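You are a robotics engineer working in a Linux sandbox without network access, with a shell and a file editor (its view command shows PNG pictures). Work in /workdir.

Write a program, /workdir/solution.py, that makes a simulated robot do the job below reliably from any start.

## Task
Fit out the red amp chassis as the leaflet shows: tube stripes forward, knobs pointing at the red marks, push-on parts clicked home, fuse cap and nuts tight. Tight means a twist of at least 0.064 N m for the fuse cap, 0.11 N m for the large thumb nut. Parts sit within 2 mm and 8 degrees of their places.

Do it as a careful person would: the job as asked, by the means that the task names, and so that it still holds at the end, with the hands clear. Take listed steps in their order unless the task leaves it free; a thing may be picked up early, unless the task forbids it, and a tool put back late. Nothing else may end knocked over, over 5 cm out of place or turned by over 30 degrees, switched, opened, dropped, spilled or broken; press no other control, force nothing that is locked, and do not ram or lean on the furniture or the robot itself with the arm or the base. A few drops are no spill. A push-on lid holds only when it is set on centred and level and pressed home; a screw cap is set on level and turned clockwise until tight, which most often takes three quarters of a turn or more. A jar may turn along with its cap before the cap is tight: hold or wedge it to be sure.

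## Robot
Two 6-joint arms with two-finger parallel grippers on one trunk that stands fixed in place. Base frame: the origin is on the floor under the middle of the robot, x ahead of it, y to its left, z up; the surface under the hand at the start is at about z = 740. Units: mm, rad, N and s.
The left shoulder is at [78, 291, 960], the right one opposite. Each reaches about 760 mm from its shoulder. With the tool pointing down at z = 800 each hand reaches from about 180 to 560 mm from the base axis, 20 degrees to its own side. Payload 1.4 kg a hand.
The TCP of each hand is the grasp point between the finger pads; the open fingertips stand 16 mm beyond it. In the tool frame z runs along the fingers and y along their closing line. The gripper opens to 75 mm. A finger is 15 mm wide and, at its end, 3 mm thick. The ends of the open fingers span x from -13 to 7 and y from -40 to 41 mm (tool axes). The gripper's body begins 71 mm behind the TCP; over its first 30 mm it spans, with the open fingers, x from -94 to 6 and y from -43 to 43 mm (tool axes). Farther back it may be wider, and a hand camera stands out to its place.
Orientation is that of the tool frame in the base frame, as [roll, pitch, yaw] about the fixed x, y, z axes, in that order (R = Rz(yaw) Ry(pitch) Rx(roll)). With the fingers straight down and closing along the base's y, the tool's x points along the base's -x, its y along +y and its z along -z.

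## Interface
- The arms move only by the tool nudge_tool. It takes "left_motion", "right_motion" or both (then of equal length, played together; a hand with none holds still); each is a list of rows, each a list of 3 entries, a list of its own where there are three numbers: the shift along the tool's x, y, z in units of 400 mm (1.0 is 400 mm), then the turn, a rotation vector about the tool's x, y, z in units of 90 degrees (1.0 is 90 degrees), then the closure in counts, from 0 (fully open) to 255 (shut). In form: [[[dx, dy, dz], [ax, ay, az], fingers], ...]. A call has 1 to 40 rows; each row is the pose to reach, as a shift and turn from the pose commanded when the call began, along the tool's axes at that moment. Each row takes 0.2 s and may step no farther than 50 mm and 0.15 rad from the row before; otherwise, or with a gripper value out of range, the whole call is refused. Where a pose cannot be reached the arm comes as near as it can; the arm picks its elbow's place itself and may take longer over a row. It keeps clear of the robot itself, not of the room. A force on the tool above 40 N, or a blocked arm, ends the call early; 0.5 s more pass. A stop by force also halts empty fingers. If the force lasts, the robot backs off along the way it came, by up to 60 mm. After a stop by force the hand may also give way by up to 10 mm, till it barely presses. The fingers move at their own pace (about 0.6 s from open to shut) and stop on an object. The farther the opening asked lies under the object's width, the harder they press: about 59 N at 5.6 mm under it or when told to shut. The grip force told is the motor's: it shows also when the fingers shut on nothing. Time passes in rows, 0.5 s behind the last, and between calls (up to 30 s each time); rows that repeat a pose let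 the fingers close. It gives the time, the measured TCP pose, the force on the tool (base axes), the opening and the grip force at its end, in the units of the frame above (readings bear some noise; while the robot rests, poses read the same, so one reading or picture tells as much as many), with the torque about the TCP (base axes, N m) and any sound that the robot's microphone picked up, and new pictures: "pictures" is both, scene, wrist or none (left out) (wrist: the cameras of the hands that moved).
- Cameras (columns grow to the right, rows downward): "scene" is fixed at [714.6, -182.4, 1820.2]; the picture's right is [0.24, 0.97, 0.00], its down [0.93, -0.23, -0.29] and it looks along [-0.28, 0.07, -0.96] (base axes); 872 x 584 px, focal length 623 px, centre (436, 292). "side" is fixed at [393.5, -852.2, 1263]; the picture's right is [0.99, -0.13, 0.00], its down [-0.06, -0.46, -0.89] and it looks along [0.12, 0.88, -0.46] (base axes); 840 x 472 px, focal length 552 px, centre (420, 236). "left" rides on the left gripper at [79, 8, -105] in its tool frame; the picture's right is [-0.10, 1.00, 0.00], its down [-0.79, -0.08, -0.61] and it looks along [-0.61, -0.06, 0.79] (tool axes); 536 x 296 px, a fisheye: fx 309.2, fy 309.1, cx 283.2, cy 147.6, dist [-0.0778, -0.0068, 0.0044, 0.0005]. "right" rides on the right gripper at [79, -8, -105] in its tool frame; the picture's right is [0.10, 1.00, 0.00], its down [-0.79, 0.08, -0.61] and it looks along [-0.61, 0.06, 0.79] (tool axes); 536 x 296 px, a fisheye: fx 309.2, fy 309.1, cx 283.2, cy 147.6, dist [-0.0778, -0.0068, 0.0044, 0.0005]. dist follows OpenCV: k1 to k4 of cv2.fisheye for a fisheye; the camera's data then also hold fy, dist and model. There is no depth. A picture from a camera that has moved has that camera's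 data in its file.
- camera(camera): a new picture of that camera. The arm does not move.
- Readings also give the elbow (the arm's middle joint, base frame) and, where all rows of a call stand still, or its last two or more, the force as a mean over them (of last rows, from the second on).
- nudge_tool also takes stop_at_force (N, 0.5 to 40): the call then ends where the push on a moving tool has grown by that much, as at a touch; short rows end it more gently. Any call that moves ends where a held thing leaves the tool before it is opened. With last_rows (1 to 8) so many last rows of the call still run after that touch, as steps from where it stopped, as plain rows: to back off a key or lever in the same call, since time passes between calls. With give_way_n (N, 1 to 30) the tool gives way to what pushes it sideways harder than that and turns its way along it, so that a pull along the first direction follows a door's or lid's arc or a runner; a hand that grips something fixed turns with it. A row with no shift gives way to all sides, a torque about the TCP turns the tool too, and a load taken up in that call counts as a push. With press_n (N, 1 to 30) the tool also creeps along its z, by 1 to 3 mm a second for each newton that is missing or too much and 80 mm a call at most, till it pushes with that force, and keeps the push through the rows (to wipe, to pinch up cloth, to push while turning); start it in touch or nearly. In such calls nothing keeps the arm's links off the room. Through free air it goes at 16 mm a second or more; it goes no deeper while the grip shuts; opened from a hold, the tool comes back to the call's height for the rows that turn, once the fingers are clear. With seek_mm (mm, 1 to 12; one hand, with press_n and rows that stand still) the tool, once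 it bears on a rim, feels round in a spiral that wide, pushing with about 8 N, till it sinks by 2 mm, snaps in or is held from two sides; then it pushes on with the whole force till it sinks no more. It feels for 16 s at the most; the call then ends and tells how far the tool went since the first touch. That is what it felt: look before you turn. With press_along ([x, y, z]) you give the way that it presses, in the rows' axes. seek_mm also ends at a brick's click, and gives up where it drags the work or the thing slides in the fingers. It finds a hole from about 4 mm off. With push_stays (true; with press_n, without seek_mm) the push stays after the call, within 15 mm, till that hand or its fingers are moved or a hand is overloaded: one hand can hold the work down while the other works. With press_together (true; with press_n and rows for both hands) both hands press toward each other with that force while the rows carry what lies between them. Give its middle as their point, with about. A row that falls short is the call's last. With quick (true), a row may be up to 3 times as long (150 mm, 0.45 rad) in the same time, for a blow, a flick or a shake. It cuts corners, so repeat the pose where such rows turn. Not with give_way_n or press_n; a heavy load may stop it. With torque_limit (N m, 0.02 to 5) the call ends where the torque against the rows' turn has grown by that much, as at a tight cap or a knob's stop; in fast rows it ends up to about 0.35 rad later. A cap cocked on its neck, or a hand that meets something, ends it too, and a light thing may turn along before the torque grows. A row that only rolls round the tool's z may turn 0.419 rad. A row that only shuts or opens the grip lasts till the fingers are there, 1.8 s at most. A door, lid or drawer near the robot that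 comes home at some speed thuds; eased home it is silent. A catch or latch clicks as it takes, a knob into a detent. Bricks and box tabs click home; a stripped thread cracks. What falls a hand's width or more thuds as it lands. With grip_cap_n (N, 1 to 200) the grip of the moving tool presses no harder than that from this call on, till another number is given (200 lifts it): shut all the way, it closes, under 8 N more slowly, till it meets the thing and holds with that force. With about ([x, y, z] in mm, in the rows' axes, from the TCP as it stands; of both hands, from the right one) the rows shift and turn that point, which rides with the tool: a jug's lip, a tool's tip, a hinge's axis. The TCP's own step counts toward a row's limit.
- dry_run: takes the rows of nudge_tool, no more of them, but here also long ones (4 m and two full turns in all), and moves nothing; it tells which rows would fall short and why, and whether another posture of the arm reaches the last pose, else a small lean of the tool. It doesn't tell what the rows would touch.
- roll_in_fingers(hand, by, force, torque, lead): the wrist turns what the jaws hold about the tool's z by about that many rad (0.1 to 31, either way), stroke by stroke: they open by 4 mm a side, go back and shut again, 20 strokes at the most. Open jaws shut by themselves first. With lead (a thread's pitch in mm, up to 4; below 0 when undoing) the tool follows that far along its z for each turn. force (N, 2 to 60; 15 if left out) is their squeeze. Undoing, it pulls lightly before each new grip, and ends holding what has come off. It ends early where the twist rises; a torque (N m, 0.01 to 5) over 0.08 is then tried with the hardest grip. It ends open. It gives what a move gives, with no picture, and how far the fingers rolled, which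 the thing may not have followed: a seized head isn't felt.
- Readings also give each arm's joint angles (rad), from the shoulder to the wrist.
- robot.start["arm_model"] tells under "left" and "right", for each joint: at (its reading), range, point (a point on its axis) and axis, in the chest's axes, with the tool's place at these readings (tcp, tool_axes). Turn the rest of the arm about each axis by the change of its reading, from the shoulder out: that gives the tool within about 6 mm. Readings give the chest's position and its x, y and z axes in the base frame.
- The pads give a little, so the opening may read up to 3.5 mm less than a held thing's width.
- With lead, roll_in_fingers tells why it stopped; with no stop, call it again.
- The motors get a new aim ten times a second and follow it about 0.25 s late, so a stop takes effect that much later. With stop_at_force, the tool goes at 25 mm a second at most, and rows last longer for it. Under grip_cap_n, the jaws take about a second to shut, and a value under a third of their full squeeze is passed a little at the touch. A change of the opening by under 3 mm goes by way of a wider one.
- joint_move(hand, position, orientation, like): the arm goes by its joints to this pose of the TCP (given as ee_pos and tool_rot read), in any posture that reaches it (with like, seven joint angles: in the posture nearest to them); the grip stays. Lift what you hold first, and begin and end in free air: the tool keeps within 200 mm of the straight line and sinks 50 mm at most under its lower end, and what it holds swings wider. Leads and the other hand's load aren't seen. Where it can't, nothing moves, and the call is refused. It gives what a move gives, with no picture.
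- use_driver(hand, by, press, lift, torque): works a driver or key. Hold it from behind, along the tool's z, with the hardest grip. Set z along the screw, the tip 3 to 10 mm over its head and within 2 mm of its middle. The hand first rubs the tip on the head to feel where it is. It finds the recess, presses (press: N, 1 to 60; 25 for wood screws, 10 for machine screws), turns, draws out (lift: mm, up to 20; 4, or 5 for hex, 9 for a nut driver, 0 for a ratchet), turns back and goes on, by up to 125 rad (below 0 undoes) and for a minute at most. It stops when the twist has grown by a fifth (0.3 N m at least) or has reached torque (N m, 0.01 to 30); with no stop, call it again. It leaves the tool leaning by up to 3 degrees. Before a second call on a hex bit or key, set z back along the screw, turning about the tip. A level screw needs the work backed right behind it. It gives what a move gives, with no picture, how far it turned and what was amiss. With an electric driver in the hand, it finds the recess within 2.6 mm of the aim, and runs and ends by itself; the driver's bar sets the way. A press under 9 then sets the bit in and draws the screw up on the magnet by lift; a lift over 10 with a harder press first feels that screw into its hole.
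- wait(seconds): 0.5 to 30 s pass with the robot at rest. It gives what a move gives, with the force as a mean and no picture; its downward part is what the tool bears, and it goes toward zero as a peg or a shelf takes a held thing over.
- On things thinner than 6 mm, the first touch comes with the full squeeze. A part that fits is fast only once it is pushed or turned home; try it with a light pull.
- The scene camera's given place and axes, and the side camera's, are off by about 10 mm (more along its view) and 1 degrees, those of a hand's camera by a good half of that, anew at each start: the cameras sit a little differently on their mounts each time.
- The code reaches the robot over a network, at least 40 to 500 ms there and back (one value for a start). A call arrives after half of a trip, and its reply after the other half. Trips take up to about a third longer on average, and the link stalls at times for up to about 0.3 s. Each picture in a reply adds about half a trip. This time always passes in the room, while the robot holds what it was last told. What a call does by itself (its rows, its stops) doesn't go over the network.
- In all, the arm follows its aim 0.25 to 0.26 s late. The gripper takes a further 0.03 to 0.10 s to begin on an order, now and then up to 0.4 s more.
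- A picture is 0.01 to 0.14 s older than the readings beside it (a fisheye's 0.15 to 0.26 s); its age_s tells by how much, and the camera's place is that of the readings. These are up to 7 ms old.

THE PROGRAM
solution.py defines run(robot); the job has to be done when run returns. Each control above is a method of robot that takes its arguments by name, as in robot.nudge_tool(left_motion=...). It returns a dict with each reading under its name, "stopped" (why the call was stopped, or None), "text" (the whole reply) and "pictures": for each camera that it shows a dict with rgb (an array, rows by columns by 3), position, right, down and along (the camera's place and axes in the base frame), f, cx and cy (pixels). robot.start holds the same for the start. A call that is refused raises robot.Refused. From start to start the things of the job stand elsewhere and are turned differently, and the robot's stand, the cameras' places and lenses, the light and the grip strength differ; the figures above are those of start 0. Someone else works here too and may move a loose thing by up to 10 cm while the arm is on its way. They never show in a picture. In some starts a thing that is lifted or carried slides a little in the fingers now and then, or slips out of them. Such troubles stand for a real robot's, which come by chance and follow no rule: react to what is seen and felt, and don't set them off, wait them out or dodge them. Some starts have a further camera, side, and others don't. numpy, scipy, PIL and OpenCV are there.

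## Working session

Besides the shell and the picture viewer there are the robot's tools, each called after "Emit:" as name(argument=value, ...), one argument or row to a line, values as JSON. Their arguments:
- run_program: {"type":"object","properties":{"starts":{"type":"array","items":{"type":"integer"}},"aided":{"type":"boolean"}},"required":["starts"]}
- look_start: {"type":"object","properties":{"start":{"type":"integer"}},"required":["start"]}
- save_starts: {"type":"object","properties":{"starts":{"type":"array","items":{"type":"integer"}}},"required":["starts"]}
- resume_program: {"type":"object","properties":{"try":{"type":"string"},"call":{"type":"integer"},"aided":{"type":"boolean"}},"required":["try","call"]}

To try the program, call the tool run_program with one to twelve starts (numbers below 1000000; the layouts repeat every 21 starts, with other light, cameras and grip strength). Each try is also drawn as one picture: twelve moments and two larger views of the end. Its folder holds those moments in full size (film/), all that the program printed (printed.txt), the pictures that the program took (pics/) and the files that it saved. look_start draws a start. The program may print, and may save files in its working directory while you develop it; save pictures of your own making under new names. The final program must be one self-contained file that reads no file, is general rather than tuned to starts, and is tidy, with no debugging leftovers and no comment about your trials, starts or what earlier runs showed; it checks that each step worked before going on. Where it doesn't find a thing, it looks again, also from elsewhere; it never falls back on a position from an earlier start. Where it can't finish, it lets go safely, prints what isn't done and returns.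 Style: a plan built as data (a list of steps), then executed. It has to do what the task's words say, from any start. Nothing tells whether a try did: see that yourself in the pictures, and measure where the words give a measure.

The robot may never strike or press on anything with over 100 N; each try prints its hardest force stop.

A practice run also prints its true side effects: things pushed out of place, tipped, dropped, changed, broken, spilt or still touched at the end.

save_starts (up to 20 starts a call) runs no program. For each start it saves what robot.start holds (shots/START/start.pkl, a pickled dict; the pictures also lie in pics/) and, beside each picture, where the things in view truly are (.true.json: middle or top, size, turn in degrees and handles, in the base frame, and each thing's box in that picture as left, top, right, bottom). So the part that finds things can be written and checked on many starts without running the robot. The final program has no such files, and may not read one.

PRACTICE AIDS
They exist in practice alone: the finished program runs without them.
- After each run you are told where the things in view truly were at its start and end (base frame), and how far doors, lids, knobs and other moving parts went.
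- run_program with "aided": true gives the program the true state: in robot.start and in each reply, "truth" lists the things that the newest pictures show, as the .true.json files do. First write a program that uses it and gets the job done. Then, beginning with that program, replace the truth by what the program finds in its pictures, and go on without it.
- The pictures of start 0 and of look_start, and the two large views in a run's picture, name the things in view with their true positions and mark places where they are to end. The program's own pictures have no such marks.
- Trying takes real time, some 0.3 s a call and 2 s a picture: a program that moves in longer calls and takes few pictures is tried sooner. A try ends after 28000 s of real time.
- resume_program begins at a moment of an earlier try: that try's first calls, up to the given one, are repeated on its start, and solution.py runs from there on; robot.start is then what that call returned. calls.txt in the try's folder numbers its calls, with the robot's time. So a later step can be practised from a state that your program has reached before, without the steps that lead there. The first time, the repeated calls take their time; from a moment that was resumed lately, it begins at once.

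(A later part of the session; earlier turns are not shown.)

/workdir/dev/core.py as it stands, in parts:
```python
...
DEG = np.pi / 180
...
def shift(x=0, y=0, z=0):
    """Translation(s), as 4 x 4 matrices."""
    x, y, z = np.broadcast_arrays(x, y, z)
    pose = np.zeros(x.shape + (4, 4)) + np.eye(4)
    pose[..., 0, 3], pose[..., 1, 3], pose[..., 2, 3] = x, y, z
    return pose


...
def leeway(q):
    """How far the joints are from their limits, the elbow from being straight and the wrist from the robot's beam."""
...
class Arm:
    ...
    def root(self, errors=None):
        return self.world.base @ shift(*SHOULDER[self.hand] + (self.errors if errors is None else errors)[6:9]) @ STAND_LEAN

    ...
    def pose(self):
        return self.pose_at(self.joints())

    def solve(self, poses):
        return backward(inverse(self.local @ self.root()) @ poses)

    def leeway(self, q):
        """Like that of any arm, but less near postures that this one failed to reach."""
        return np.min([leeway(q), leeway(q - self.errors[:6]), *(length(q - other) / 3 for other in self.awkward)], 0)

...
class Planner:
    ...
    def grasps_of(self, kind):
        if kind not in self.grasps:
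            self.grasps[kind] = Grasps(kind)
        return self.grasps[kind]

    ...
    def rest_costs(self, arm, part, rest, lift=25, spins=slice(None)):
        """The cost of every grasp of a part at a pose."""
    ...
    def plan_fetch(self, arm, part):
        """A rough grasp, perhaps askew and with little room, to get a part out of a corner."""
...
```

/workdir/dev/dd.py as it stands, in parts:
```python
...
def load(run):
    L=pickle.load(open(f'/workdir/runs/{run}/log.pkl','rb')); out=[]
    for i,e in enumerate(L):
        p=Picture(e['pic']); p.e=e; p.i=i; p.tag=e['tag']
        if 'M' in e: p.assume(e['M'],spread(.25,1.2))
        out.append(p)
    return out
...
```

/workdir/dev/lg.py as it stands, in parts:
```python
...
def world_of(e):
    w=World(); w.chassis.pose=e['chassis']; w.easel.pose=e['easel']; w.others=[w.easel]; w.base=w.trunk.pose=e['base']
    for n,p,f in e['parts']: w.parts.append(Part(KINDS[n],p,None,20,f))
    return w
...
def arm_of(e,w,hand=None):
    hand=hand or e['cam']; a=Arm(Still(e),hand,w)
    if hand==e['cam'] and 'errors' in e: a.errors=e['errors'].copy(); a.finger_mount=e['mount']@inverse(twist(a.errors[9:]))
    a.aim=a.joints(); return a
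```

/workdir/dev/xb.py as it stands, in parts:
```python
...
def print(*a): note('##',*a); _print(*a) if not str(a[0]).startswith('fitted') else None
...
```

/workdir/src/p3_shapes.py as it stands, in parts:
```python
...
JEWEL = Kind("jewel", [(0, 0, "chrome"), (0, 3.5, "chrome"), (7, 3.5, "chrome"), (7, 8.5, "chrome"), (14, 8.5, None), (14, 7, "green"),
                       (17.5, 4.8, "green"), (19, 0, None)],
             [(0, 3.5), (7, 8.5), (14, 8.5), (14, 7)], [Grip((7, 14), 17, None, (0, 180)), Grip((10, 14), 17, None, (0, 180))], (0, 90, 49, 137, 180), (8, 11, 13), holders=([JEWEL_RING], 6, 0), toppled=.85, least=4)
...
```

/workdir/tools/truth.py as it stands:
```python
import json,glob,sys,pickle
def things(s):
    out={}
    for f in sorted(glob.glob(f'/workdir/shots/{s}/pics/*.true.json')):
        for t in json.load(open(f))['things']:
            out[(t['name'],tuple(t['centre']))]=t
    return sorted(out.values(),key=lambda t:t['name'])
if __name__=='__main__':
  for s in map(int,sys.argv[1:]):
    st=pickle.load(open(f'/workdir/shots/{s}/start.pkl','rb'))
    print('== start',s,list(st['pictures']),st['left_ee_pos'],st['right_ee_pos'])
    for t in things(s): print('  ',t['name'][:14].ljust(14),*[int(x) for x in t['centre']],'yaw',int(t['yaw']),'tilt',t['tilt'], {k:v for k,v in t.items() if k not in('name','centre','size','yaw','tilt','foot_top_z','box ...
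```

```bash
cd /workdir && cat src/p4_world.py
```

```text
# ---------------------------------------------------------------- the world and its free room

PAD = np.array([(6, 16), (-7, 16), (-38, -28), (-75, -47), (-94, -53), (-94, -71), (6, -71)], np.float32)
CAMERA = {hand: framed([[-.0975 * side, -.787, -.6092], [.9952, -.0771 * side, -.0597 * side], [0, -.6121, .7908]],
                       (79.2, 7.74 * side, -105.2)) for hand, side in SIDE.items()}
BENCH, TILE = [(-256, 256), (-544, 544)], 32
WRIST_MOTOR = np.array([(-50, 0, 73.8, 36)])


def finger_thickness(z):
    return np.interp(z, (-49.4, -11, 16), (23.5, 7.7, 2.9))


def hand_balls(inner, outer):
    """Balls (x, y, z, radius) round a hand whose fingers move between two openings; the radii hold a margin."""
    rim = []
    for start, end in zip(PAD, np.roll(PAD, -1, 0)):
        step = 6 if min(start[1], end[1]) > -30 else 13
        rim += list(np.linspace(start, end, int(length(end - start) / step) + 1, endpoint=False))
    rim += [(6, 10), (6, 4), (6, -8), (-5, 0), (-15, -15), (-10, -32), (-25, -45), (-50, -55)]
    balls = [(x, side * y, z, .6 + (16 - z) / 30) for x, z in rim for side in (1, -1)
             for y in (inner / 2, outer / 2 + finger_thickness(z))]
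    balls += [(7.5 - finger_thickness(z) / 2, side * (outer + finger_thickness(z) - 3) / 2, z, finger_thickness(z) / 2)
              for z in range(-64, -15, 8) for side in (1, -1)]
    balls += [(x, y, -86, 20) for x in np.linspace(-80, -8, 4) for y in np.linspace(-30, 30, 3)]
    balls += [(x, 0, -114, 12) for x in (10, 30, 50)]
    return np.array(balls + [(83, 0, -108, 25), (-44, 0, -120, 36), (-44, 0, -175, 48)])


def part_balls(kind, held):
    """Balls that fill a part held at a pose in the tool's frame."""
    balls = []
    for x, y, z, half_x, half_y, radius, half_z in kind.solids:
        size = min(half_x + radius, half_y + radius, max(half_z, 4))
        spans = [max(half - size, 0) for half in (half_x + radius, half_y + radius, half_z)]
        steps = [np.linspace(-span, span, int(np.ceil(span / max(size, 6))) + 1) for span in spans]
        balls += [(*centre, size) for centre in carry(held, grid(*steps) + (x, y, z))]
    return np.array(balls)


class Solids:
    """The solids of some bodies, to measure distances to."""

    def __init__(self, bodies):
        tables = [np.reshape(body.shape.solids, (-1, 7)) for body in bodies]
        self.frames = np.concatenate([shift(*-table[:, :3].T) @ inverse(body.pose)
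                                      for body, table in zip(bodies, tables)]).astype(np.float32)
        self.sizes = np.concatenate(tables)[:, 3:].astype(np.float32)

    def gaps(self, points, which):
        """The distances of points (n x 3, or such a set for each) from some of the solids."""
        frames, (half_x, half_y, radius, half_z) = self.frames[which], self.sizes[which].T[..., None]
        x, y, z = np.moveaxis(np.abs(frames[:, :3, :3] @ np.swapaxes(np.float32(points), -1, -2) + frames[:, :3, 3:]), 1, 0)
        x, y, z = x - half_x, y - half_y, z - half_z
        flat = np.sqrt(np.maximum(x, 0) ** 2 + np.maximum(y, 0) ** 2) + np.minimum(np.maximum(x, y), 0) - radius
        return np.sqrt(np.maximum(flat, 0) ** 2 + np.maximum(z, 0) ** 2) + np.minimum(np.maximum(flat, z), 0)

    def distance(self, points):
        return self.gaps(points, slice(None)).min(0)

    def block(self, points, eye):
        """Which points have a solid between them and the eye."""
        starts = carry(self.frames, points + 3 * unit(eye - points))
        ways = carry(self.frames, [eye]) - starts + 1e-6
        halves = np.c_[self.sizes[:, :2] + self.sizes[:, 2:3], self.sizes[:, 3]][:, None] - .7
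        enter = np.maximum(((-starts - np.sign(ways) * halves) / ways).max(-1), 0)
        leave = np.minimum(((-starts + np.sign(ways) * halves) / ways).min(-1), 1)
        solid, point = np.nonzero(enter < leave)
        start, way = starts[solid, point, :2], ways[solid, point, :2]
        nearest = np.clip(-(start * way).sum(-1) / (way * way).sum(-1), enter[solid, point], leave[solid, point])
        radius = self.sizes[solid, 2]
        blocked = np.zeros(len(points), bool)
        blocked[point[(radius == 0) | (length(start + nearest[:, None] * way) < radius - .7)]] = True
        return blocked

    def clearance(self, poses, balls, enough=25):
        """For each pose, the least gap between the balls and the solids, up to enough."""
        least = np.full(len(poses), enough, np.float32)
        cells = np.unique(np.floor(balls[:, :3] / 45), axis=0, return_inverse=True)[1].ravel()
        groups = sorted((np.float32(balls[cells == cell]) for cell in range(cells.max() + 1)), key=len)
        for batch in np.array_split(np.arange(len(poses)), len(poses) // 600 + 1):
            for group in groups:
                batch = batch[least[batch] > -10]
                if not len(batch):
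                    break
                middle, frames = group[:, :3].mean(0), np.float32(poses[batch])
                extent = (length(group[:, :3] - middle) + group[:, 3]).max()
                centres = carry(frames, [middle])[:, 0]
                hub = centres.mean(0)
                about_here = np.flatnonzero(self.gaps([hub], slice(None))[:, 0] < length(centres - hub).max() + extent + enough)
                solid, pose = np.nonzero(self.gaps(centres, about_here) < extent + least[batch])
                gaps = self.gaps(np.float32(carry(frames, group[:, :3]))[pose], about_here[solid]) - group[:, 3]
                np.minimum.at(least, batch[pose], gaps.min(1))
        return least


@dataclass(eq=False)
class Part(Body):
    score: float = 0
    fitted: object = None                           # the step of the plan that it fulfils
    latched: bool = False
    missed: list = field(default_factory=list)      # the poses of the tool at which a grasp failed
    odds: np.ndarray = None                         # for each variant of its pose, as logarithms; the first is the best

    def __post_init__(self):
        self.odds = np.zeros(len(self.shape.variants))
        self.odds[0] = 3 * (self.shape.hole and self.pose[Z, Z] > .99)

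    @property
    def chances(self):
        chances = np.exp(self.odds - self.odds.max())
        return chances / chances.sum()

    def within(self, degrees):
        """The chance that its stripe or its closed end is this near to where it is thought to be."""
        return self.chances[self.shape.variants[:, X, X] > np.cos(degrees * DEG)].sum()

    @property
    def known(self):
        return self.within(22) > .85

    def weigh(self, evidence):
        """Add to the odds and take on the best variant."""
        self.odds = self.odds + evidence
        best = sum(gaussian_filter(self.chances, width, mode="wrap") for width in (.8, 12)).argmax()
        self.pose, self.odds = self.pose @ self.shape.variants[best], np.roll(self.odds, -best)

    def doubt(self, degrees):
        """Allow for its having rolled a little."""
        chances = gaussian_filter(self.chances, degrees / 3, mode="wrap") if self.shape.stripe else self.chances
        self.odds = np.log(chances + .01 / len(chances))

    def variant_like(self, pose):
        poses = self.pose @ self.shape.variants
        return poses[(poses[:, :3, :3] * pose[:3, :3]).sum((1, 2)).argmax()]

    def succeed(self, former):
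        """Take over what was known of the same part, unless it has moved."""
        nearest, apart = self.variant_like(former.pose), length(self.middle - former.middle)
        self.score = np.clip(former.score, self.score, self.score * (1 + 2 * np.exp(-apart / 12)))
        if apart < 12 and nearest[:3, Z] @ former.pose[:3, Z] > .9:
            self.pose, self.odds, self.missed = nearest, former.odds, former.missed

    @property
    def middle(self):
        return carry(self.pose, [self.shape.middle])[0]

    def shunned(self, grasps):
        """An extra cost for grasps like those that failed."""
        poses = self.pose @ grasps
        return sum(8 * np.exp(-length((poses - pose)[..., :3, :] @ (30, 30, 30, 1)) / 15) for pose in self.missed)


class World:
    """What is known of the bench."""

    def __init__(self):
        self.base = np.eye(4)
        self.board = Body(board_shape(), np.eye(4), spread(1e-3, 1e-2))
        self.chassis = Body(chassis_shape(), np.eye(4), spread((1e-3, 1e-3, 5), (30, 30, 1e-2)))
        trunk = [box(-80, 166, -432, 432, 800, 863)] + [post(*place[:2], 62, 860, 1200) for place in SHOULDER.values()]
        self.trunk = Body(Fixture(np.zeros((0, 13)), trunk), np.eye(4), np.eye(6))
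        floor = [box(-210, 110, -360, 360, TABLE - 20, BOARD), box(TABLE_EDGE, 500, -800, 800, TABLE - 40, TABLE)]
        self.floor = Body(Fixture(np.zeros((0, 13)), floor), np.eye(4), np.eye(6))
        self.easel = Body(easel_shape(), shift(230), None)
        self.others = [Body(self.easel.shape, shift(150, y), None) for y in (-130, 130)]
        self.parts, self.failures = [], []
        self.clicks, self.shaken = 0, []     # clicks less pops heard; the clicked-in parts by their nearness to the last pop

    def failed(self, places, reach):
        """How often something has gone wrong near each place."""
        return sum(length(np.subtract(places, place)[..., :2]) < reach for place in self.failures)

    def over_deck(self, points):
        x, y, z = (inverse(self.chassis.pose) @ shift(*np.transpose(points)))[..., :3, 3].T
        return (abs(x) < 97) & (abs(y) < 178) & (z >= DECK)

    def tiles(self, centre=None, radius=np.inf):
        """The middles of the squares of the bench, or of those round a place, which may be on the chassis."""
        tiles = grid(*(np.arange(low, high, TILE) + TILE / 2 for low, high in BENCH), [0])
        if centre is not None:
            tiles = tiles[length(tiles[:, :2] - centre[:2]) < radius + TILE / 2]
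            if self.over_deck(centre):
                tiles[:, Z] = centre[Z]
                tiles = tiles[self.over_deck(tiles)]
        return on_floor(tiles)

    def solids(self, but=()):
        bodies = [self.floor, self.board, self.chassis, self.trunk, *self.others, *self.parts]
        return Solids([body for body in bodies if body not in but])

    def loosen(self, points=None):
        """Take the clicked-in part that is nearest to some points to have come loose; without points, the next nearest."""
        if points is not None:
            self.shaken = sorted((part for part in self.parts if part.latched), key=lambda part: Solids([part]).distance(points).min())
        if self.shaken:
            part = self.shaken.pop(0)
            part.latched, part.fitted = False, None

    def hidden(self, points, eye, body):
        """Which points of a body have something else between them and the eye."""
        unseen = [self.trunk, *self.others] + [body] * isinstance(body, Part)
        return self.solids(but=unseen).block(points, eye)


def on_board(points, margin=0):
    return (np.abs(points[..., X] + 50) < 160 - margin) & (np.abs(points[..., Y]) < 360 - margin)


def floor_under(points):
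    """The height of the board; beside it and on its very edge, of the table; high up over its middle, of the deck."""
    high = (points[..., Z] > DECK - 25) & (np.abs(points[..., :2]) < (120, 220)).all(-1)
    return np.where(high, DECK, np.where(on_board(points, 3), BOARD, TABLE))


def on_floor(points):
    return np.concatenate([points[..., :2], floor_under(points)[..., None]], -1)


def upright(pose):
    return pose[..., Z, Z] > np.cos(4 * DEG)


def in_holder(kind, poses):
    places, reach, _ = kind.holders
    return upright(poses) & (length(poses[..., None, :2, 3] - places).min(-1) < reach)


def put_down(kind, poses):
    """The poses, raised or lowered till the part touches the board, the table or its holder."""
    hull = carry(poses, kind.hull)
    heights = hull[..., Z].copy()
    hull[..., Z] = heights.min(-1, keepdims=True)
    return shift(z=(floor_under(hull) - heights).max(-1) + kind.holders[2] * in_holder(kind, poses)) @ poses


def tilt_of(pose):
    return np.arccos(np.clip(pose[..., Z, Z], -1, 1))


def levelled(kind, pose):
    """A round part that lies nearly as it would on a flat floor, and has one under it, is taken to lie just so."""
    off = kind.tilts[:2][-1] * DEG - tilt_of(pose)
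    if kind.block or abs(off) > 7 * DEG:
        return pose
    swing = twist(np.r_[off * unit(np.cross((0, 0, 1), pose[:3, Z])), 0, 0, 0])
    flat = put_down(kind, about(shift(*carry(pose, [kind.middle])[0]), swing) @ pose)
    belly = carry(flat, kind.hull[length(kind.hull[:, :2]) > .8 * kind.radius])
    return flat if np.ptp(floor_under(belly)) == 0 else pose
```

```bash
cd /workdir && grep -n "robot.start" src/*.py; sed -n '/^def board_shape/,/^def easel_shape/p' src/p3_shapes.py; grep -n "RINGS *=\|BINS *=" src/p3_shapes.py; for r in runs/028_start302 runs/028_start323 runs/029_start*; do echo $r; grep -i -m3 "jewel" $r/trace.txt | cut -c1-200; done; cat dev/j9.py | head -40
```

```text
src/p5_arm.py:28:        self.reading = robot.start
def board_shape():
    parts = [straight((x, -355, BOARD), (x, 355, BOARD), (way, 0, 0), "mat", "wood", 15) for x, way in ((-210, 1), (110, -1))]
    parts += [straight((-205, side * 360, BOARD), (105, side * 360, BOARD), (0, -side, 0), "mat", "wood", 12) for side in (1, -1)]
    solids = [box(15, 290, -700, -470, TABLE, 850), box(15, 290, 490, 720, TABLE, 850),
              post(*FUSE_STAND, 8.5, BOARD, 761), post(*JEWEL_RING, 9, BOARD, 758)]
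    solids += [post(*place, 2.5, BOARD, 754) for place in NUT_PINS]
    solids += [box(-197, -137, side * 51, side * 60, BOARD, 761) for side in (1, -1)]
    for places, outer, inner, top in ((BIG_RINGS, 18.9, 10, 765.9), (SMALL_RINGS, 13.8, 6.7, 759.6)):
        for place in places:
            parts += [circle((*place, top), inner, "hole", "ring", 12), circle((*place, top), outer, "ring", "bark", 12)]
            solids.append(post(*place, outer, BOARD, top))
    return Fixture(np.vstack(parts), solids)


def easel_shape():
10:BIG_RINGS, SMALL_RINGS = [(50, -235), (50, -310), (-25, -310)], [(30, 300), (30, 235)]
runs/028_start302
  60  108s sorted; missing [] guard[-166.     0.5  766.5] t0 y0 432; rectifier[   4.2 -361.3  766.3] t78 y73 182; dish[  95.8 -415.   770.2] t0 y95 148; power tube[ 102.7 -338.   791.5] t0 y-10 136; s
 524 1002s ==== step 11 pilot jewel
 529 1010s     refined find jewel[ 127.8 -165.5  749.7] t0 y24 | true-est [-1.8 -0.5 -0.7] t0 y-137
runs/028_start323
  60  121s sorted; missing [] guard[-166.3   -0.5  766.5] t0 y-0 414; rectifier[   4.5 -362.3  765.7] t76 y71 210; dish[  94.8 -415.3  770.2] t0 y175 120; shield[ -0.1 232.5 782. ] t0 y-8 109; power t
 521 1078s ==== step 11 pilot jewel
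 526 1088s     refined find jewel[ 126.4 -165.9  749.4] t0 y-28 | true-est [-0.4 -0.1 -0.4] t0 y-137
runs/029_start335
  60  128s sorted; missing [] guard[-166.7    0.   766.5] t0 y0 350; rectifier[ -53.3 -334.4  768.1] t85 y-39 190; power tube[  96.2 -207.1  791.5] t0 y0 95; power tube[  48.8 -309.   793.9] t0 y1 86;
  60  128s ==== step 11 pilot jewel
  64  165s     refined find jewel[ 145.3 -172.1  749.5] t0 y-1 | true-est [-0.3  0.1 -0.5] t0 y-13
runs/029_start339
  61  141s sorted; missing [] rectifier[   1.3 -383.7  761.6] t99 y-120 274; guard[-166.    -1.   766.5] t0 y0 236; power tube[  36.9 -386.3  759. ] t98 y-113 160; power tube[ 126.7 -213.3  782.5] t0 
  61  141s ==== step 11 pilot jewel
  66  171s     refined find jewel[ 160.7 -323.7  749. ] t49 y151 | true-est [-0.7 -0.3 -1. ] t49 y144
runs/029_start344
  61  110s sorted; missing [] guard[-166.     0.5  766.5] t0 y0 392; rectifier[   5. -362.  766.] t76 y71 167; dish[  95.  -415.   770.2] t0 y86 134; power tube[ 102.  -339.1  791.5] t0 y2 116; shield
  61  110s ==== step 11 pilot jewel
  65  140s     refined find jewel[ 125.8 -165.9  749.7] t0 y14 | true-est [ 0.2 -0.1 -0.7] t0 y-137
runs/029_start365
  61  129s sorted; missing [] guard[-166.6    0.5  766.5] t0 y0 398; rectifier[   4.8 -362.   766.1] t77 y70 199; power tube[ 102.  -338.3  791.5] t0 y-5 154; dish[  95.5 -415.3  770.2] t0 y3 142; shi
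  61  129s ==== step 11 pilot jewel
  65  162s     refined find jewel[ 126.3 -165.4  749.4] t0 y6 | true-est [-0.3 -0.6 -0.4] t0 y-137
runs/029_start386
  61  109s sorted; missing [] guard[-166.     0.8  766.5] t0 y-0 269; rectifier[   4.5 -362.   765.9] t77 y71 276; power tube[ 102.  -340.   791.5] t0 y15 114; dish[  94.3 -415.3  770.2] t0 y91 111; t
  61  109s ==== step 11 pilot jewel
  65  143s     refined find jewel[ 127.1 -164.7  749.3] t0 y20 | true-est [-1.1 -1.3 -0.3] t0 y-137
runs/029_start407
  60  116s sorted; missing [] guard[-166.8    1.2  766.5] t0 y-0 396; rectifier[   4.7 -362.   766. ] t77 y71 251; power tube[ 102.1 -338.8  791.5] t0 y16 124; dish[  93.2 -415.5  770.2] t0 y1 119; po
  60  116s ==== step 11 pilot jewel
  64  144s     refined find jewel[ 126.2 -165.1  749.5] t0 y-19 | true-est [-0.2 -0.9 -0.5] t0 y-137
from lg import *
import core,time
old=core.hand_balls
def dense(inner,outer):
    extra=[(6,side*y,z,.6) for z in np.arange(-68,0,4.) for side in (1,-1) for y in np.linspace(inner/2,outer/2+finger_thickness(z),7)]
    return np.vstack([old(inner,outer),extra])
def inner_balls(inner,outer):
    extra=[(7-finger_thickness(z)/2,side*(outer+finger_thickness(z))/2,z,finger_thickness(z)/2) for z in np.arange(-66,-10,6.) for side in (1,-1)]
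    return np.vstack([old(inner,outer),extra])
for s in 302,323:
  for f in old,dense:
    core.hand_balls=f
    e=pickle.load(open('/tmp/j8_%d.pkl'%s,'rb'))
    w=world_of(e); a=arm_of(e,w); P=Planner(w,[a]); part=next(p for p in w.parts if p.shape is JEWEL); part.pose=shift(126,-166,740)
    t=time.time(); m=P.plan_fetch(a,part); H=part.pose@m.grasp; q=a.solve(H)
    print(s,f.__name__,'cost %.1f'%m.cost,'w',m.width,'q',q/DEG,'leeway %.3f'%a.leeway(q),(H[:3,:3].T*100).round().tolist(),H[:3,3],'%.1fs'%(time.time()-t),'jewel band in tool',carry(inverse(m.grasp),[(0,0,10.5)]))
    B=dense(m.width,m.width+6); pts=carry(H,B[:,:3])
    for n,b in enumerate([w.floor,w.board,w.chassis,w.easel]):
        g=Solids([b]).distance(pts)-B[:,3]; k=g.argmin()
        if g[k]<10: print('     ',n,'%.1f'%g[k],B[k],pts[k])
    print('      corner',carry(inverse(H)@w.chassis.pose,[(95,-170,806)]))
```

```bash
cd /workdir && cat dev/xb.py dev/x12.py; cat dev/mock.py | head -80; ls runs/029_start344 runs/029_start344/film | head -40
```

```text
# ---- logging harness (practice only)
import os, pickle, time, sys, traceback, fcntl
np.set_printoptions(suppress=True, precision=1, linewidth=200)
NAMES={'small pre':PREAMP,'black power':POWER,'brown rect':RECTIFIER,'tube shield':SHIELD,'pointer':KNOB,'ceramic':FUSE,'green pilot':JEWEL,'fuse cap':CAP,'large thumb':NUT,'tube guard':GUARD}
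def kind_of(name): return next((v for k,v in NAMES.items() if name.startswith(k)),None)
def startno(): return int(re.search(r'start(\d+)',os.getcwd()).group(1))
def tpose(t,c):
    k=kind_of(t['name']); return shift(*(np.array(t['centre'])-c))@turn(Z,(t['yaw']+90)*DEG)@turn(Y,t['tilt']*DEG*(t['tilt']>4))@shift(z=-k.height/2)
ROBOT=None; CAP_S=3600
class Overtime(BaseException): pass
def stack():
    f=sys._getframe(2); names=[]
    while f:
        n=f.f_code.co_name
        if n in('run','_run'): break
        if n not in('wrapper','call','<lambda>','<listcomp>','<genexpr>','send','take','picture'): names.append(n)
        f=f.f_back
    return names[::-1]
def note(*a):
    R=ROBOT; R.trace.write('%4d %4.0fs '%(R.n,R.last['time_s'])+' '.join(('%.2f'%x if isinstance(x,(float,np.floating)) else str(x)) for x in a)+'\n'); R.trace.flush()
class Logged:
    """robot wrapper that keeps every picture with the readings and the truth"""
    def __init__(s,robot):
        global ROBOT; ROBOT=s
        s.r=robot; s.start=robot.start; s.Refused=robot.Refused; s.last=robot.start; s.truth=robot.start.get('truth') or []; s.n=0; s.entry=None; s.count=0
        g=[t for t in s.truth if t['name']=='tube guard']; s.c=np.r_[g[0]['centre'][:2],0]+(167,0,0) if g else np.zeros(3)
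        s.trace=open('trace.txt','w'); s.file=open('log.pkl','wb'); s.calls=open('moves.txt','w')
    def __getattr__(s,name):
        def call(**k):
            if s.last['time_s']>CAP_S: raise Overtime()
            r=getattr(s.r,name)(**k); s.n+=1
            if name=='camera':
                s.flush(); s.truth=r.get('truth') or []; s.count+=1
                s.entry=dict(i=s.count-1,cam=k['camera'],tag='/'.join(stack()),pic=dict(r['pictures'][k['camera']]),n=s.n,c=s.c,read={a:b for a,b in s.last.items() if a not in('pictures','text','truth','arm_model')},truth=s.truth)
            elif name!='dry_run':
                s.last=r; h='left' if 'left_motion' in k or k.get('hand')=='left' else 'right'; heard=re.findall(r'heard:[^\n]*',r['text'])
                s.calls.write('%d %.0f %s %s rows%d pos%s F%s T%s open%.1f grip%.0f %s %s\n'%(s.n,r['time_s'],h[0],'/'.join(stack()[-3:]),len(k.get(h+'_motion',[])),r[h+'_ee_pos'],r[h+'_ft_force'],r[h+'_wrist_torque'],r[h+'_opening'],r[h+'_finger_force'],heard or '',r['stopped'] or '')); s.calls.flush()
                short=re.findall(r'out of reach[^\n]*',r['text'])
                if heard or r['stopped'] or short: note('   !!','/'.join(stack()[-3:]),heard,r['stopped'] or '',short or '')
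            return r
        return call
    def flush(s):
        if s.entry: pickle.dump(s.entry,s.file); s.file.flush(); s.entry=None
def told(pose,kind):
    m=carry(pose,[kind.middle])[0]; return '%s%s t%.0f y%.0f'%(kind.name,m,np.arccos(np.clip(pose[Z,Z],-1,1))/DEG,heading(pose,X if abs(pose[Z,Z])>.9 else Z)/DEG)
def versus(part):
    R=ROBOT; T=[t for t in R.truth if kind_of(t['name']) is part.shape]; s=told(part.pose,part.shape)+(' p%.2f/%.2f'%(part.within(22),part.within(5)) if len(part.odds)>1 else '')
    if not T: return s
    t=min(T,key=lambda t:length(np.array(t['centre'])-R.c-part.middle))
    return s+' | true-est %s t%.0f y%.0f'%(np.array(t['centre'])-R.c-part.middle,t['tilt'],wrapped((t['yaw']+90)*DEG)/DEG)
def after(owner,name):
    def deco(f):
        old=getattr(owner,name) if owner else globals()[name]
        def wrapper(*a,**k):
            r=old(*a,**k)
            try: f(r,*a,**k)
            except Exception: note('LOGGER',traceback.format_exc())
            return r
        setattr(owner,name,wrapper) if owner else globals().__setitem__(name,wrapper)
    return deco
@after(Lookout,'look')
def _(p,s,arm):
    w=s.world; p.i=ROBOT.entry['i']; ROBOT.entry.update(M=p.pose,cov=p.cov,guess=p.guess,covered=np.packbits(p.covered),mount=arm.mount,held=arm.held,holding=arm.part and w.parts.index(arm.part),chassis=w.chassis.pose,easel=w.easel.pose,base=w.base,errors=arm.errors,
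        parts=[(b.shape.name,b.pose,bool(b.fitted)) for b in w.parts]); d=untwist(inverse(p.guess)@p.pose); shifted=(arm.pose()-getattr(arm,'was',arm.pose()))[:3,3]
    note('  pic',p.i,arm.hand,'/'.join(ROBOT.entry['tag'].split('/')[-3:-1]),'moved %.1fdeg %.1fmm'%(length(d[:3])/DEG,length(d[3:])),'hand',shifted,'chassis',w.chassis.pose[:2,3],'%.1f'%(heading(w.chassis.pose)/DEG))
_picture=Arm.picture
def picture(arm): arm.was=arm.pose(); return _picture(arm)
Arm.picture=picture
@after(Lookout,'overview')
def _(p,s,*a,**k): ROBOT.entry.update(M=p.pose,cov=p.cov,chassis=s.world.chassis.pose); note('  pic',ROBOT.entry['i'],'overview')
@after(Lookout,'sort_out')
def _(r,s,*a): note('sorted; missing',[k.name for k in s.missing()],'; '.join('%s %.0f'%(told(p.pose,p.shape),p.score) for p in s.world.parts if not p.fitted))
@after(Lookout,'inspect')
def _(r,s,part,*a): note('inspected',told(part.pose,part.shape),'->',r and versus(r)+' score %.0f'%r.score)
@after(None,'best_near')
def _(r,scans,kind,pose,cov): d=untwist(inverse(pose)@r[0]); note('    near',stack()[-2],kind.name,'score %.1f'%r[1],d[:3]/DEG,d[3:])
@after(None,'refine')
def _(r,part,*a): note('    refined',stack()[-2],versus(part))
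def shown(m,arm): 
    return '%s cost %.1f final %s width %.0f'%(m.arm.hand,m.cost,m.final,m.width)+(' tool pitch %.0f'%(np.arccos(-(m.target@m.grasp)[Z,Z])/DEG)+' to '+str(m.target[:3,3])+' t%.0f'%(np.arccos(np.clip(m.target[Z,Z],-1,1))/DEG) if m.target is not None else ' FETCH')
@after(Planner,'plan_pick')
def _(m,s,part,goal): note('plan pick',shown(m,None),'grasp at',m.grasp[:3,3],'pick pitch %.0f'%(np.arccos(-(part.pose@m.grasp)[Z,Z])/DEG))
@after(Planner,'plan_carry')
def _(m,s,*a): note('plan carry',shown(m,None))
@after(Fitter,'hover')
def _(r,s,arm,*a): note('   held',versus(arm.part),'open %.1f'%arm.opening)
@after(Arm,'shut')
def _(r,arm,f): stack()[-1]=='screw' or note('   shut %.0f N open %.1f'%(f,arm.opening))
@after(Arm,'settle')
def _(r,arm,pose=None,*a,**k): pose=arm.pose_at(arm.aim) if pose is None else pose; d=untwist(inverse(arm.pose())@pose); note('   settled',stack()[-1],'%.1fdeg'%(length(d[:3])/DEG),(pose-arm.pose())[:3,3])
@after(Fitter,'height')
def _(r,arm,T): note('   height',stack()[-1],float(r),'xy',(arm.pose()@arm.held-T)[:2,3],'aim',(arm.pose_at(arm.aim)@arm.held-T)[:3,3])
Fitter.height=staticmethod(Fitter.height)
@after(Arm,'slide')
def _(r,arm,*a,**k): note('   slid',stack()[-1],(arm.pose_at(arm.aim)-arm.pose())[:3,3])
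@after(Arm,'press')
def _(r,arm,rows,point,force,**k):
    if not force: return
    d=untwist(inverse(arm.pose())@arm.pose_at(arm.aim)); R=arm.reading
    note('   press',force,'origin',(arm.pose()@arm.held)[:3,3] if arm.part and len(rows)<3 else '','z %.1f'%arm.pose()[Z,3],'lag %.1f'%((arm.pose()[:3,:3]@d[:3])[Z]/DEG),'T %.3f'%R[arm.hand+'_wrist_torque'][Z],'open %.1f grip %.0f'%(arm.opening,R[arm.hand+'_finger_force']),'rows',len(rows))
def locked(f):
    def wrapper(*a,**k):
        with open('/tmp/heavy%d.lock'%(startno()%2),'w') as lock:
            fcntl.flock(lock,fcntl.LOCK_EX); return f(*a,**k)
    return wrapper
Lookout.sort_out=locked(Lookout.sort_out)
_print=print
def print(*a): note('##',*a); _print(*a) if not str(a[0]).startswith('fitted') else None
def report(t0):
    import resource; ROBOT.flush(); _print('cpu %.0f s, %d pictures, %d calls, %.0f s, %d MB'%(time.process_time()-t0,ROBOT.count,ROBOT.n,ROBOT.last['time_s'],resource.getrusage(0).ru_maxrss/1000))
_run=run
def run(robot):
    t0=time.process_time()
    try: _run(Logged(robot))
    except Overtime: _print('OVERTIME')
    finally: report(t0)
# subsets of the plan, going on after failures
def run(robot):
    t0=time.process_time(); R=Logged(robot); F=Fitter(R,PLAN); F.plan=[PLAN[k] for k in SUBSETS.get(startno(),range(len(PLAN)))]; failed=[]
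    try:
        F.begin()
        for _ in range(2*len(F.plan)):
          for step in F.undone()[:1]:
            note('==== step',PLAN.index(step),step.name)
            try: F.fit(step); note('fitted')
            except Exception as e:
                print('FAILED',step.name,repr(e)); note(traceback.format_exc()); F.plan.remove(step); failed.append(step)
                try: F.finish()
                except Exception: note(traceback.format_exc())
        F.finish(); F.overview()
    except (Exception,Overtime) as e: print('ENDED',repr(e)); note(traceback.format_exc())
    finally: _print('not done',[PLAN.index(s) for s in failed+F.undone()]); report(t0)
SUBSETS={}
"""kinematics-only stand-in with faked perception results, to catch Python errors: python3 mock.py START [steps]"""
import sys,os,pickle,copy; sys.path.insert(0,'/workdir/tools')
from truth import things
n=int(sys.argv[1]); os.makedirs(f'/tmp/m_start{n}',exist_ok=True); os.chdir(f'/tmp/m_start{n}')
exec(compile(open('/workdir/solution.py').read(),'/workdir/solution.py','exec'))
class Robot:
    class Refused(Exception): pass
    def __init__(s,n):
        s.start=pickle.load(open(f'/workdir/shots/{n%21}/start.pkl','rb')); s.start['truth']=things(n%21); s.r={k:v for k,v in s.start.items() if k!='pictures'}; s.r['stopped']=None; s.r['text']='heard: snap'
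        s.M={h:framed(Rotation.from_euler('xyz',s.r[h+'_tool_rot']).as_matrix(),s.r[h+'_ee_pos']) for h in SIDE}; s.n=0; s.seen=set(); s.k=0
    def nudge_tool(s,**k):
        for h in SIDE:
            rows=k.get(h+'_motion')
            if not rows: continue
            assert 1<=len(rows)<=40; P=np.eye(4)
            for d,a,g in rows:
                E=twist(np.r_[np.array(a)*np.pi/2,np.array(d)*400]); F=untwist(inverse(P)@E); P=E
                assert length(F[3:])<=50 and length(F[:3])<=.15 and 0<=g<=255 and type(g) is int,'row'
            s.M[h]=s.M[h]@E; s.r[h+'_ee_pos']=s.M[h][:3,3].round(1).tolist(); s.r[h+'_tool_rot']=Rotation.from_matrix(s.M[h][:3,:3]).as_euler('xyz').tolist(); s.r[h+'_opening']=75*(1-g/255) if g<255 else GRIPPED[0]; s.r['time_s']+=.7+.2*len(rows)
            s.k=s.k+1 if 'screw' in stack() else 0; s.r['stopped']='the torque grew' if s.k>20 and 'torque_limit' in k else None; s.r['text']='heard: snap'*('push_home' in stack())
            if leeway(backward(shift(*-SHOULDER[h])@s.M[h]))<-.02: _print('MOCK unreachable',h,s.M[h][:3,3].round(),stack())
        return dict(s.r)
    def wait(s,**k): return dict(s.r)
    joint_move=roll_in_fingers=wait
    def camera(s,camera):
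        p=dict(s.start['pictures'][camera])
        if camera in SIDE:
            C=s.M[camera]@CAMERA[camera]; p.update(position=C[:3,3],right=C[:3,0],down=C[:3,1],along=C[:3,2])
            if s.r[camera+'_opening']<70 or camera in s.seen: p['rgb']=(p['rgb']*0+100+np.random.randint(0,3,p['rgb'].shape)).astype(np.uint8)
            s.seen.add(camera); s.r['time_s']+=1.2
        return dict(pictures={camera:p},truth=s.start['truth'],text='',stopped=None)
GRIPPED=[0]
_fp,_bn,_rf,_cal,_pick=find_parts,best_near,refine,Lookout.calibrate,Fitter.pick
def find_parts(scans,wanted,tiles,guesses,leaning,*a):
    if os.environ.get('BLIND') and 'find' in stack(): return _fp(scans,wanted,tiles,guesses,leaning,*a)
    if len(tiles)<50: _fp(scans,wanted,tiles,guesses,leaning,*a); return [Part(g.shape,g.pose,None,50) for g in guesses]
    out=[Part(kind_of(t['name']),put_down(kind_of(t['name']),tpose(t,ROBOT.c)),None,50) for t in ROBOT.truth if kind_of(t['name'])]
    for k,xy in (NUT,(-170,-330)),(FUSE,FUSE_STAND):
        if sum(p.shape is k for p in out)<wanted.count(k): out.append(Part(k,put_down(k,shift(*xy)),None,50))
    return out
def best_near(scans,kind,pose,cov): _bn(scans,kind,pose,cov); return pose,50
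def refine(part,pics,world,cov):
    pose=part.pose; _rf(part,pics,world,cov); part.pose=pose; part.odds=part.odds*0; part.odds[0]=20
def calibrate(s,arm):
    try: return _cal(s,arm)
    except Lost: arm.sightings=[0]*3; arm.learn=lambda p:None; arm.errors_cov*=1e-3; return [s.look(arm)]*2
def pick(s,part,move,lift): GRIPPED[0]=move.width-1; return _pick(s,part,move,lift)
Lookout.calibrate,Fitter.pick=calibrate,pick
_h=Fitter.height
Fitter.height=lambda s,arm,step:_h(arm,step) if stack()[-1]!='screw' else 3
if len(sys.argv)>2: SUBSETS[n]=eval(sys.argv[2])
run(Robot(n))
runs/029_start344:
calls.txt
film
film.png
log.pkl
moves.txt
pics
printed.txt
solution.py
trace.txt

runs/029_start344/film:
00_0s.png
01_15s.png
02_39s.png
03_58s.png
04_80s.png
05_101s.png
06_160s.png
07_191s.png
08_228s.png
09_277s.png
10_328s.png
11_353s.png
```

```bash
cd /workdir && for r in runs/028_start302 runs/028_start323 runs/029_start*; do grep -m1 "sorted" $r/trace.txt | grep -o "jewel[^;]*"; done; grep -m1 sorted runs/029_start344/trace.txt | tr ';' '\n'; sed -n 1,40p dev/lg.py; grep -m3 "chassis" runs/029_start344/trace.txt | tail -1; ls runs/029_start344/film; grep -n "chassis_shape" -A28 src/p3_shapes.py | grep -n "box\|post"
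```

```text
jewel[ 124.8 -163.7  749.5] t0 y9 7
jewel[ 126.  -166.   749.5] t0 y-16 25
jewel[ 145.7 -172.   749.5] t0 y-7 31
jewel[ 160.5 -323.5  748.9] t49 y153 63
jewel[ 125.7 -165.2  749.5] t0 y-46 9
jewel[ 125.3 -166.   749.5] t0 y-1 17
jewel[ 126.3 -165.7  749.5] t0 y-19 20
jewel[ 125.8 -164.8  749.5] t0 y-11 7
  61  110s sorted
 missing [] guard[-166.     0.5  766.5] t0 y0 392
 rectifier[   5. -362.  766.] t76 y71 167
 dish[  95.  -415.   770.2] t0 y86 134
 power tube[ 102.  -339.1  791.5] t0 y2 116
 shield[  0.5 232.7 782. ] t0 y-5 111
 power tube[  50.  -235.   793.9] t0 y7 99
 fuse cap[-135.2 -270.7  760.5] t0 y-31 85
 thumb nut[-174.  -275.3  754.5] t0 y-32 75
 thumb nut[-199.8 -163.5  754.5] t0 y28 73
 knob[-49.7 266.  759. ] t0 y157 70
 knob[-195.3  218.   759. ] t0 y41 65
 knob[-138.1  376.5  750.3] t90 y64 64
 preamp tube[ 28.3 346.4 777. ] t0 y17 46
 preamp tube[ 62.7 239.8 777. ] t0 y13 37
 fuse[ -24.7 -235.   765. ] t0 y-39 10
 shield[  51.9 -434.2  753.6] t91 y83 6
 jewel[ 125.7 -165.2  749.5] t0 y-46 9
import sys,pickle,glob; sys.path.insert(0,'/workdir/dev')
from core import *
np.set_printoptions(suppress=True, precision=1, linewidth=200)
NAMES={'small pre':PREAMP,'black power':POWER,'brown rect':RECTIFIER,'tube shield':SHIELD,'pointer':KNOB,'ceramic':FUSE,'green pilot':JEWEL,'fuse cap':CAP,'large thumb':NUT,'tube guard':GUARD}
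KINDS={k.name:k for k in [*NAMES.values(),DISH]}
def kind_of(name): return next((v for k,v in NAMES.items() if name.startswith(k)),None)
def entries(run,start):
    with open('/workdir/runs/%03d_start%d/log.pkl'%(int(run),int(start)),'rb') as f:
        while True:
            try: yield pickle.load(f)
            except (EOFError,pickle.UnpicklingError): return
def picture(e):
    p=Picture(e['pic']); p.assume(e['M'],e['cov'])
    if 'covered' in e: p.covered=np.unpackbits(e['covered'])[:p.covered.size].reshape(p.covered.shape)
    return p
def world_of(e):
    w=World(); w.chassis.pose=e['chassis']; w.easel.pose=e['easel']; w.others=[w.easel]; w.base=w.trunk.pose=e['base']
    for n,p,f in e['parts']: w.parts.append(Part(KINDS[n],p,None,20,f))
    return w
def true_near(e,kind,place):
    T=[t for t in e['truth'] if kind_of(t['name']) is kind]
    return min(T,key=lambda t:length(np.array(t['centre'])-e['c']-place),default=None)
def sheet(images,out,cols=3,scale=1,labels=None):
    ims=[cv2.resize(np.ascontiguousarray(i),None,fx=scale,fy=scale,interpolation=cv2.INTER_CUBIC) for i in images]; h=max(i.shape[0] for i in ims); w=max(i.shape[1] for i in ims)
    S=np.zeros((h*((len(ims)-1)//cols+1),w*cols,3),np.uint8)
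    for k,i in enumerate(ims):
        if labels: cv2.putText(i,str(labels[k]),(3,14),0,.5,(255,0,0),1)
        S[k//cols*h:k//cols*h+i.shape[0],k%cols*w:k%cols*w+i.shape[1]]=i
    cv2.imwrite('/workdir/v/'+out,S[...,::-1])
def bench_tiles(c=None,r=np.inf): return World().tiles(c,r)
class Still:
    def __init__(s,e): s.start=e.get('read') or pickle.load(open('/workdir/shots/0/start.pkl','rb'))
def arm_of(e,w,hand=None):
    hand=hand or e['cam']; a=Arm(Still(e),hand,w)
    if hand==e['cam'] and 'errors' in e: a.errors=e['errors'].copy(); a.finger_mount=e['mount']@inverse(twist(a.errors[9:]))
    a.aim=a.joints(); return a
  12   23s   pic 4 left begin/calibrate moved 0.2deg 1.2mm hand [ 1.3 -0.1  0.7] chassis [0.1 0.4] -0.0
00_0s.png
01_15s.png
02_39s.png
03_58s.png
04_80s.png
05_101s.png
06_160s.png
07_191s.png
08_228s.png
09_277s.png
10_328s.png
11_353s.png
18:50-    solids = [box(-95, 95, -170, 170, BOARD, DECK), box(36, 90, -147, -53, DECK, 872), box(40, 86, -38, 32, DECK, 858),
19:51-              post(66, 100, 18, DECK, 855), post(PANEL_ROW, LAMP, 8.5, DECK, 814.5),
20:52-              post(PANEL_ROW, FUSE_HOLDER, 9, DECK, 817), post(PANEL_ROW, FUSE_HOLDER, 6, DECK, 824)]
21:53-    solids += [post(TUBE_ROW, y, 17, DECK, OCTAL_TOP) for y in OCTALS] + [post(TUBE_ROW, y, 12, DECK, NOVAL_TOP) for y in NOVALS]
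22:54-    solids += [post(PANEL_ROW, y, 3, DECK, 820) for y in SHAFTS]
23:55-    solids += [post(TUBE_ROW, y, radius, DECK, top) for y in POSTS for radius, top in ((5, 920), (2.5, 933))]
```

View /workdir/runs/029_start344/film/07_191s.png

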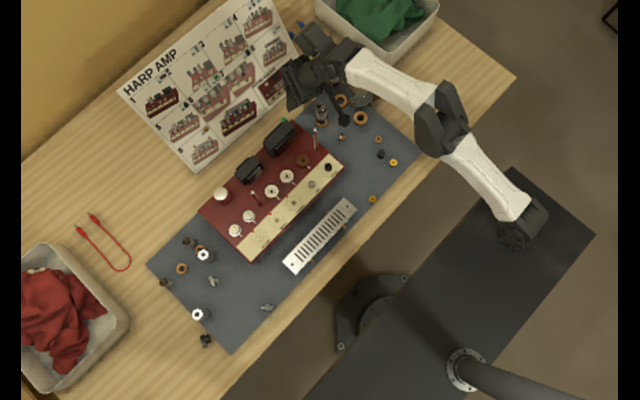

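```bash
cd /workdir/dev && cat > j10.py <<'E'
from lg import *
import time
s=int(sys.argv[1])
e=pickle.load(open('/tmp/j8_%d.pkl'%s,'rb'))
for dx,dy,board in (0,0,0),(0,15,0),(0,25,0),(0,25,1),(0,35,1),(-15,0,1):
    w=world_of(e); a=arm_of(e,w); P=Planner(w,[a]); part=next(p for p in w.parts if p.shape is JEWEL); part.pose=shift(126,-166,740)
    w.chassis.pose=shift(dx,dy)@w.chassis.pose
    if board: w.board.pose=w.floor.pose=shift(dx,dy)
    for p in w.parts:
        if p.fitted: p.pose=shift(dx,dy)@p.pose
    t=time.time(); m=P.plan_fetch(a,part); H=part.pose@m.grasp; q=a.solve(H)
    print(s,dx,dy,board,'cost %.1f'%m.cost,'regular %.1f'%(P.rest_costs(a,part,part.pose)+P.grasps_of(JEWEL).cost).min(),'w',m.width,'q',q/DEG,'leeway %.3f'%a.leeway(q),(H[:3,:3].T*100).round().tolist(),H[:3,3],'%.1fs'%(time.time()-t))
print(a.root()[:3,3],w.easel.pose[:3,3])
E
(python3 j10.py 302 > /tmp/a.txt 2>&1 & python3 j10.py 323 > /tmp/b.txt 2>&1; wait); cat /tmp/a.txt /tmp/b.txt
```

```text
302 0 0 0 cost 33.3 regular 1000.2 w 20.0 q [  2.1  83.   29.8  32.6 -37.   -5.1] leeway 0.027 [[-78.0, -11.0, -62.0], [-45.0, 78.0, 44.0], [44.0, 62.0, -65.0]] [ 121.9 -173.9  761.7] 0.4s
302 0 15 0 cost 7.0 regular 7.3 w 18.0 q [  6.4  71.4  51.4  19.3 -23.2 -16.7] leeway 0.152 [[-64.0, -34.0, -69.0], [-56.0, 82.0, 11.0], [52.0, 46.0, -72.0]] [ 120.4 -170.9  760.1] 0.4s
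302 0 25 0 cost 3.8 regular 3.8 w 18.0 q [  7.5  71.3  50.9  19.9 -18.1 -11.9] leeway 0.149 [[-69.0, -30.0, -66.0], [-48.0, 87.0, 11.0], [55.0, 39.0, -74.0]] [ 121.  -169.7  759.8] 0.4s
302 0 25 1 cost 3.1 regular 4.4 w 18.0 q [  6.6  70.1  54.8  15.6 -22.7 -17.8] leeway 0.172 [[-61.0, -36.0, -71.0], [-58.0, 81.0, 8.0], [54.0, 46.0, -70.0]] [ 121.  -170.3  759.3] 0.4s
302 0 35 1 cost 2.4 regular 1.3 w 18.0 q [  8.7  67.4  60.7   9.9 -13.8 -12.1] leeway 0.206 [[-64.0, -31.0, -70.0], [-46.0, 89.0, 3.0], [61.0, 34.0, -71.0]] [ 121.1 -168.7  758.6] 0.4s
302 -15 0 1 cost 12.5 regular 71.6 w 20.0 q [  6.8  75.7  40.1  29.8 -15.1   9.4] leeway 0.087 [[-84.0, 5.0, -54.0], [-14.0, 94.0, 30.0], [52.0, 33.0, -79.0]] [ 120.2 -170.3  762.8] 0.4s
[-489.8 -298.4  957.5] [ 182.9 -102.9    0. ]
323 0 0 0 cost 33.4 regular 1000.2 w 20.0 q [  2.7  81.6  33.6  29.3 -37.6  -3.3] leeway 0.049 [[-78.0, -8.0, -62.0], [-44.0, 77.0, 46.0], [44.0, 63.0, -64.0]] [ 121.8 -174.   761.5] 0.5s
323 0 15 0 cost 7.1 regular 7.6 w 18.0 q [  7.   74.5  44.   26.2 -24.5 -19. ] leeway 0.109 [[-64.0, -38.0, -67.0], [-59.0, 80.0, 12.0], [48.0, 47.0, -74.0]] [ 120.6 -171.3  760.1] 0.4s
323 0 25 0 cost 3.8 regular 3.8 w 18.0 q [  8.4  71.4  50.5  20.3 -17.9 -11.9] leeway 0.147 [[-69.0, -30.0, -66.0], [-48.0, 87.0, 10.0], [55.0, 39.0, -74.0]] [ 121.  -169.7  760. ] 0.4s
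323 0 25 1 cost 3.1 regular 4.6 w 18.0 q [  7.3  70.3  54.3  16.  -23.3 -18.1] leeway 0.169 [[-61.0, -36.0, -71.0], [-58.0, 81.0, 9.0], [54.0, 46.0, -70.0]] [ 121.1 -170.3  759.4] 0.4s
323 0 35 1 cost 2.5 regular 1.4 w 18.0 q [  9.6  67.5  60.3  10.4 -13.8 -12.6] leeway 0.204 [[-64.0, -32.0, -70.0], [-47.0, 88.0, 2.0], [61.0, 34.0, -72.0]] [ 121.  -168.8  758.6] 0.4s
323 -15 0 1 cost 12.6 regular 74.5 w 20.0 q [  7.6  75.6  40.4  29.5 -15.2   9.1] leeway 0.088 [[-84.0, 4.0, -54.0], [-14.0, 94.0, 30.0], [52.0, 33.0, -79.0]] [ 120.2 -170.3  762.9] 0.4s
[-489.7 -299.5  957.6] [ 183.5 -103.2    0. ]
```

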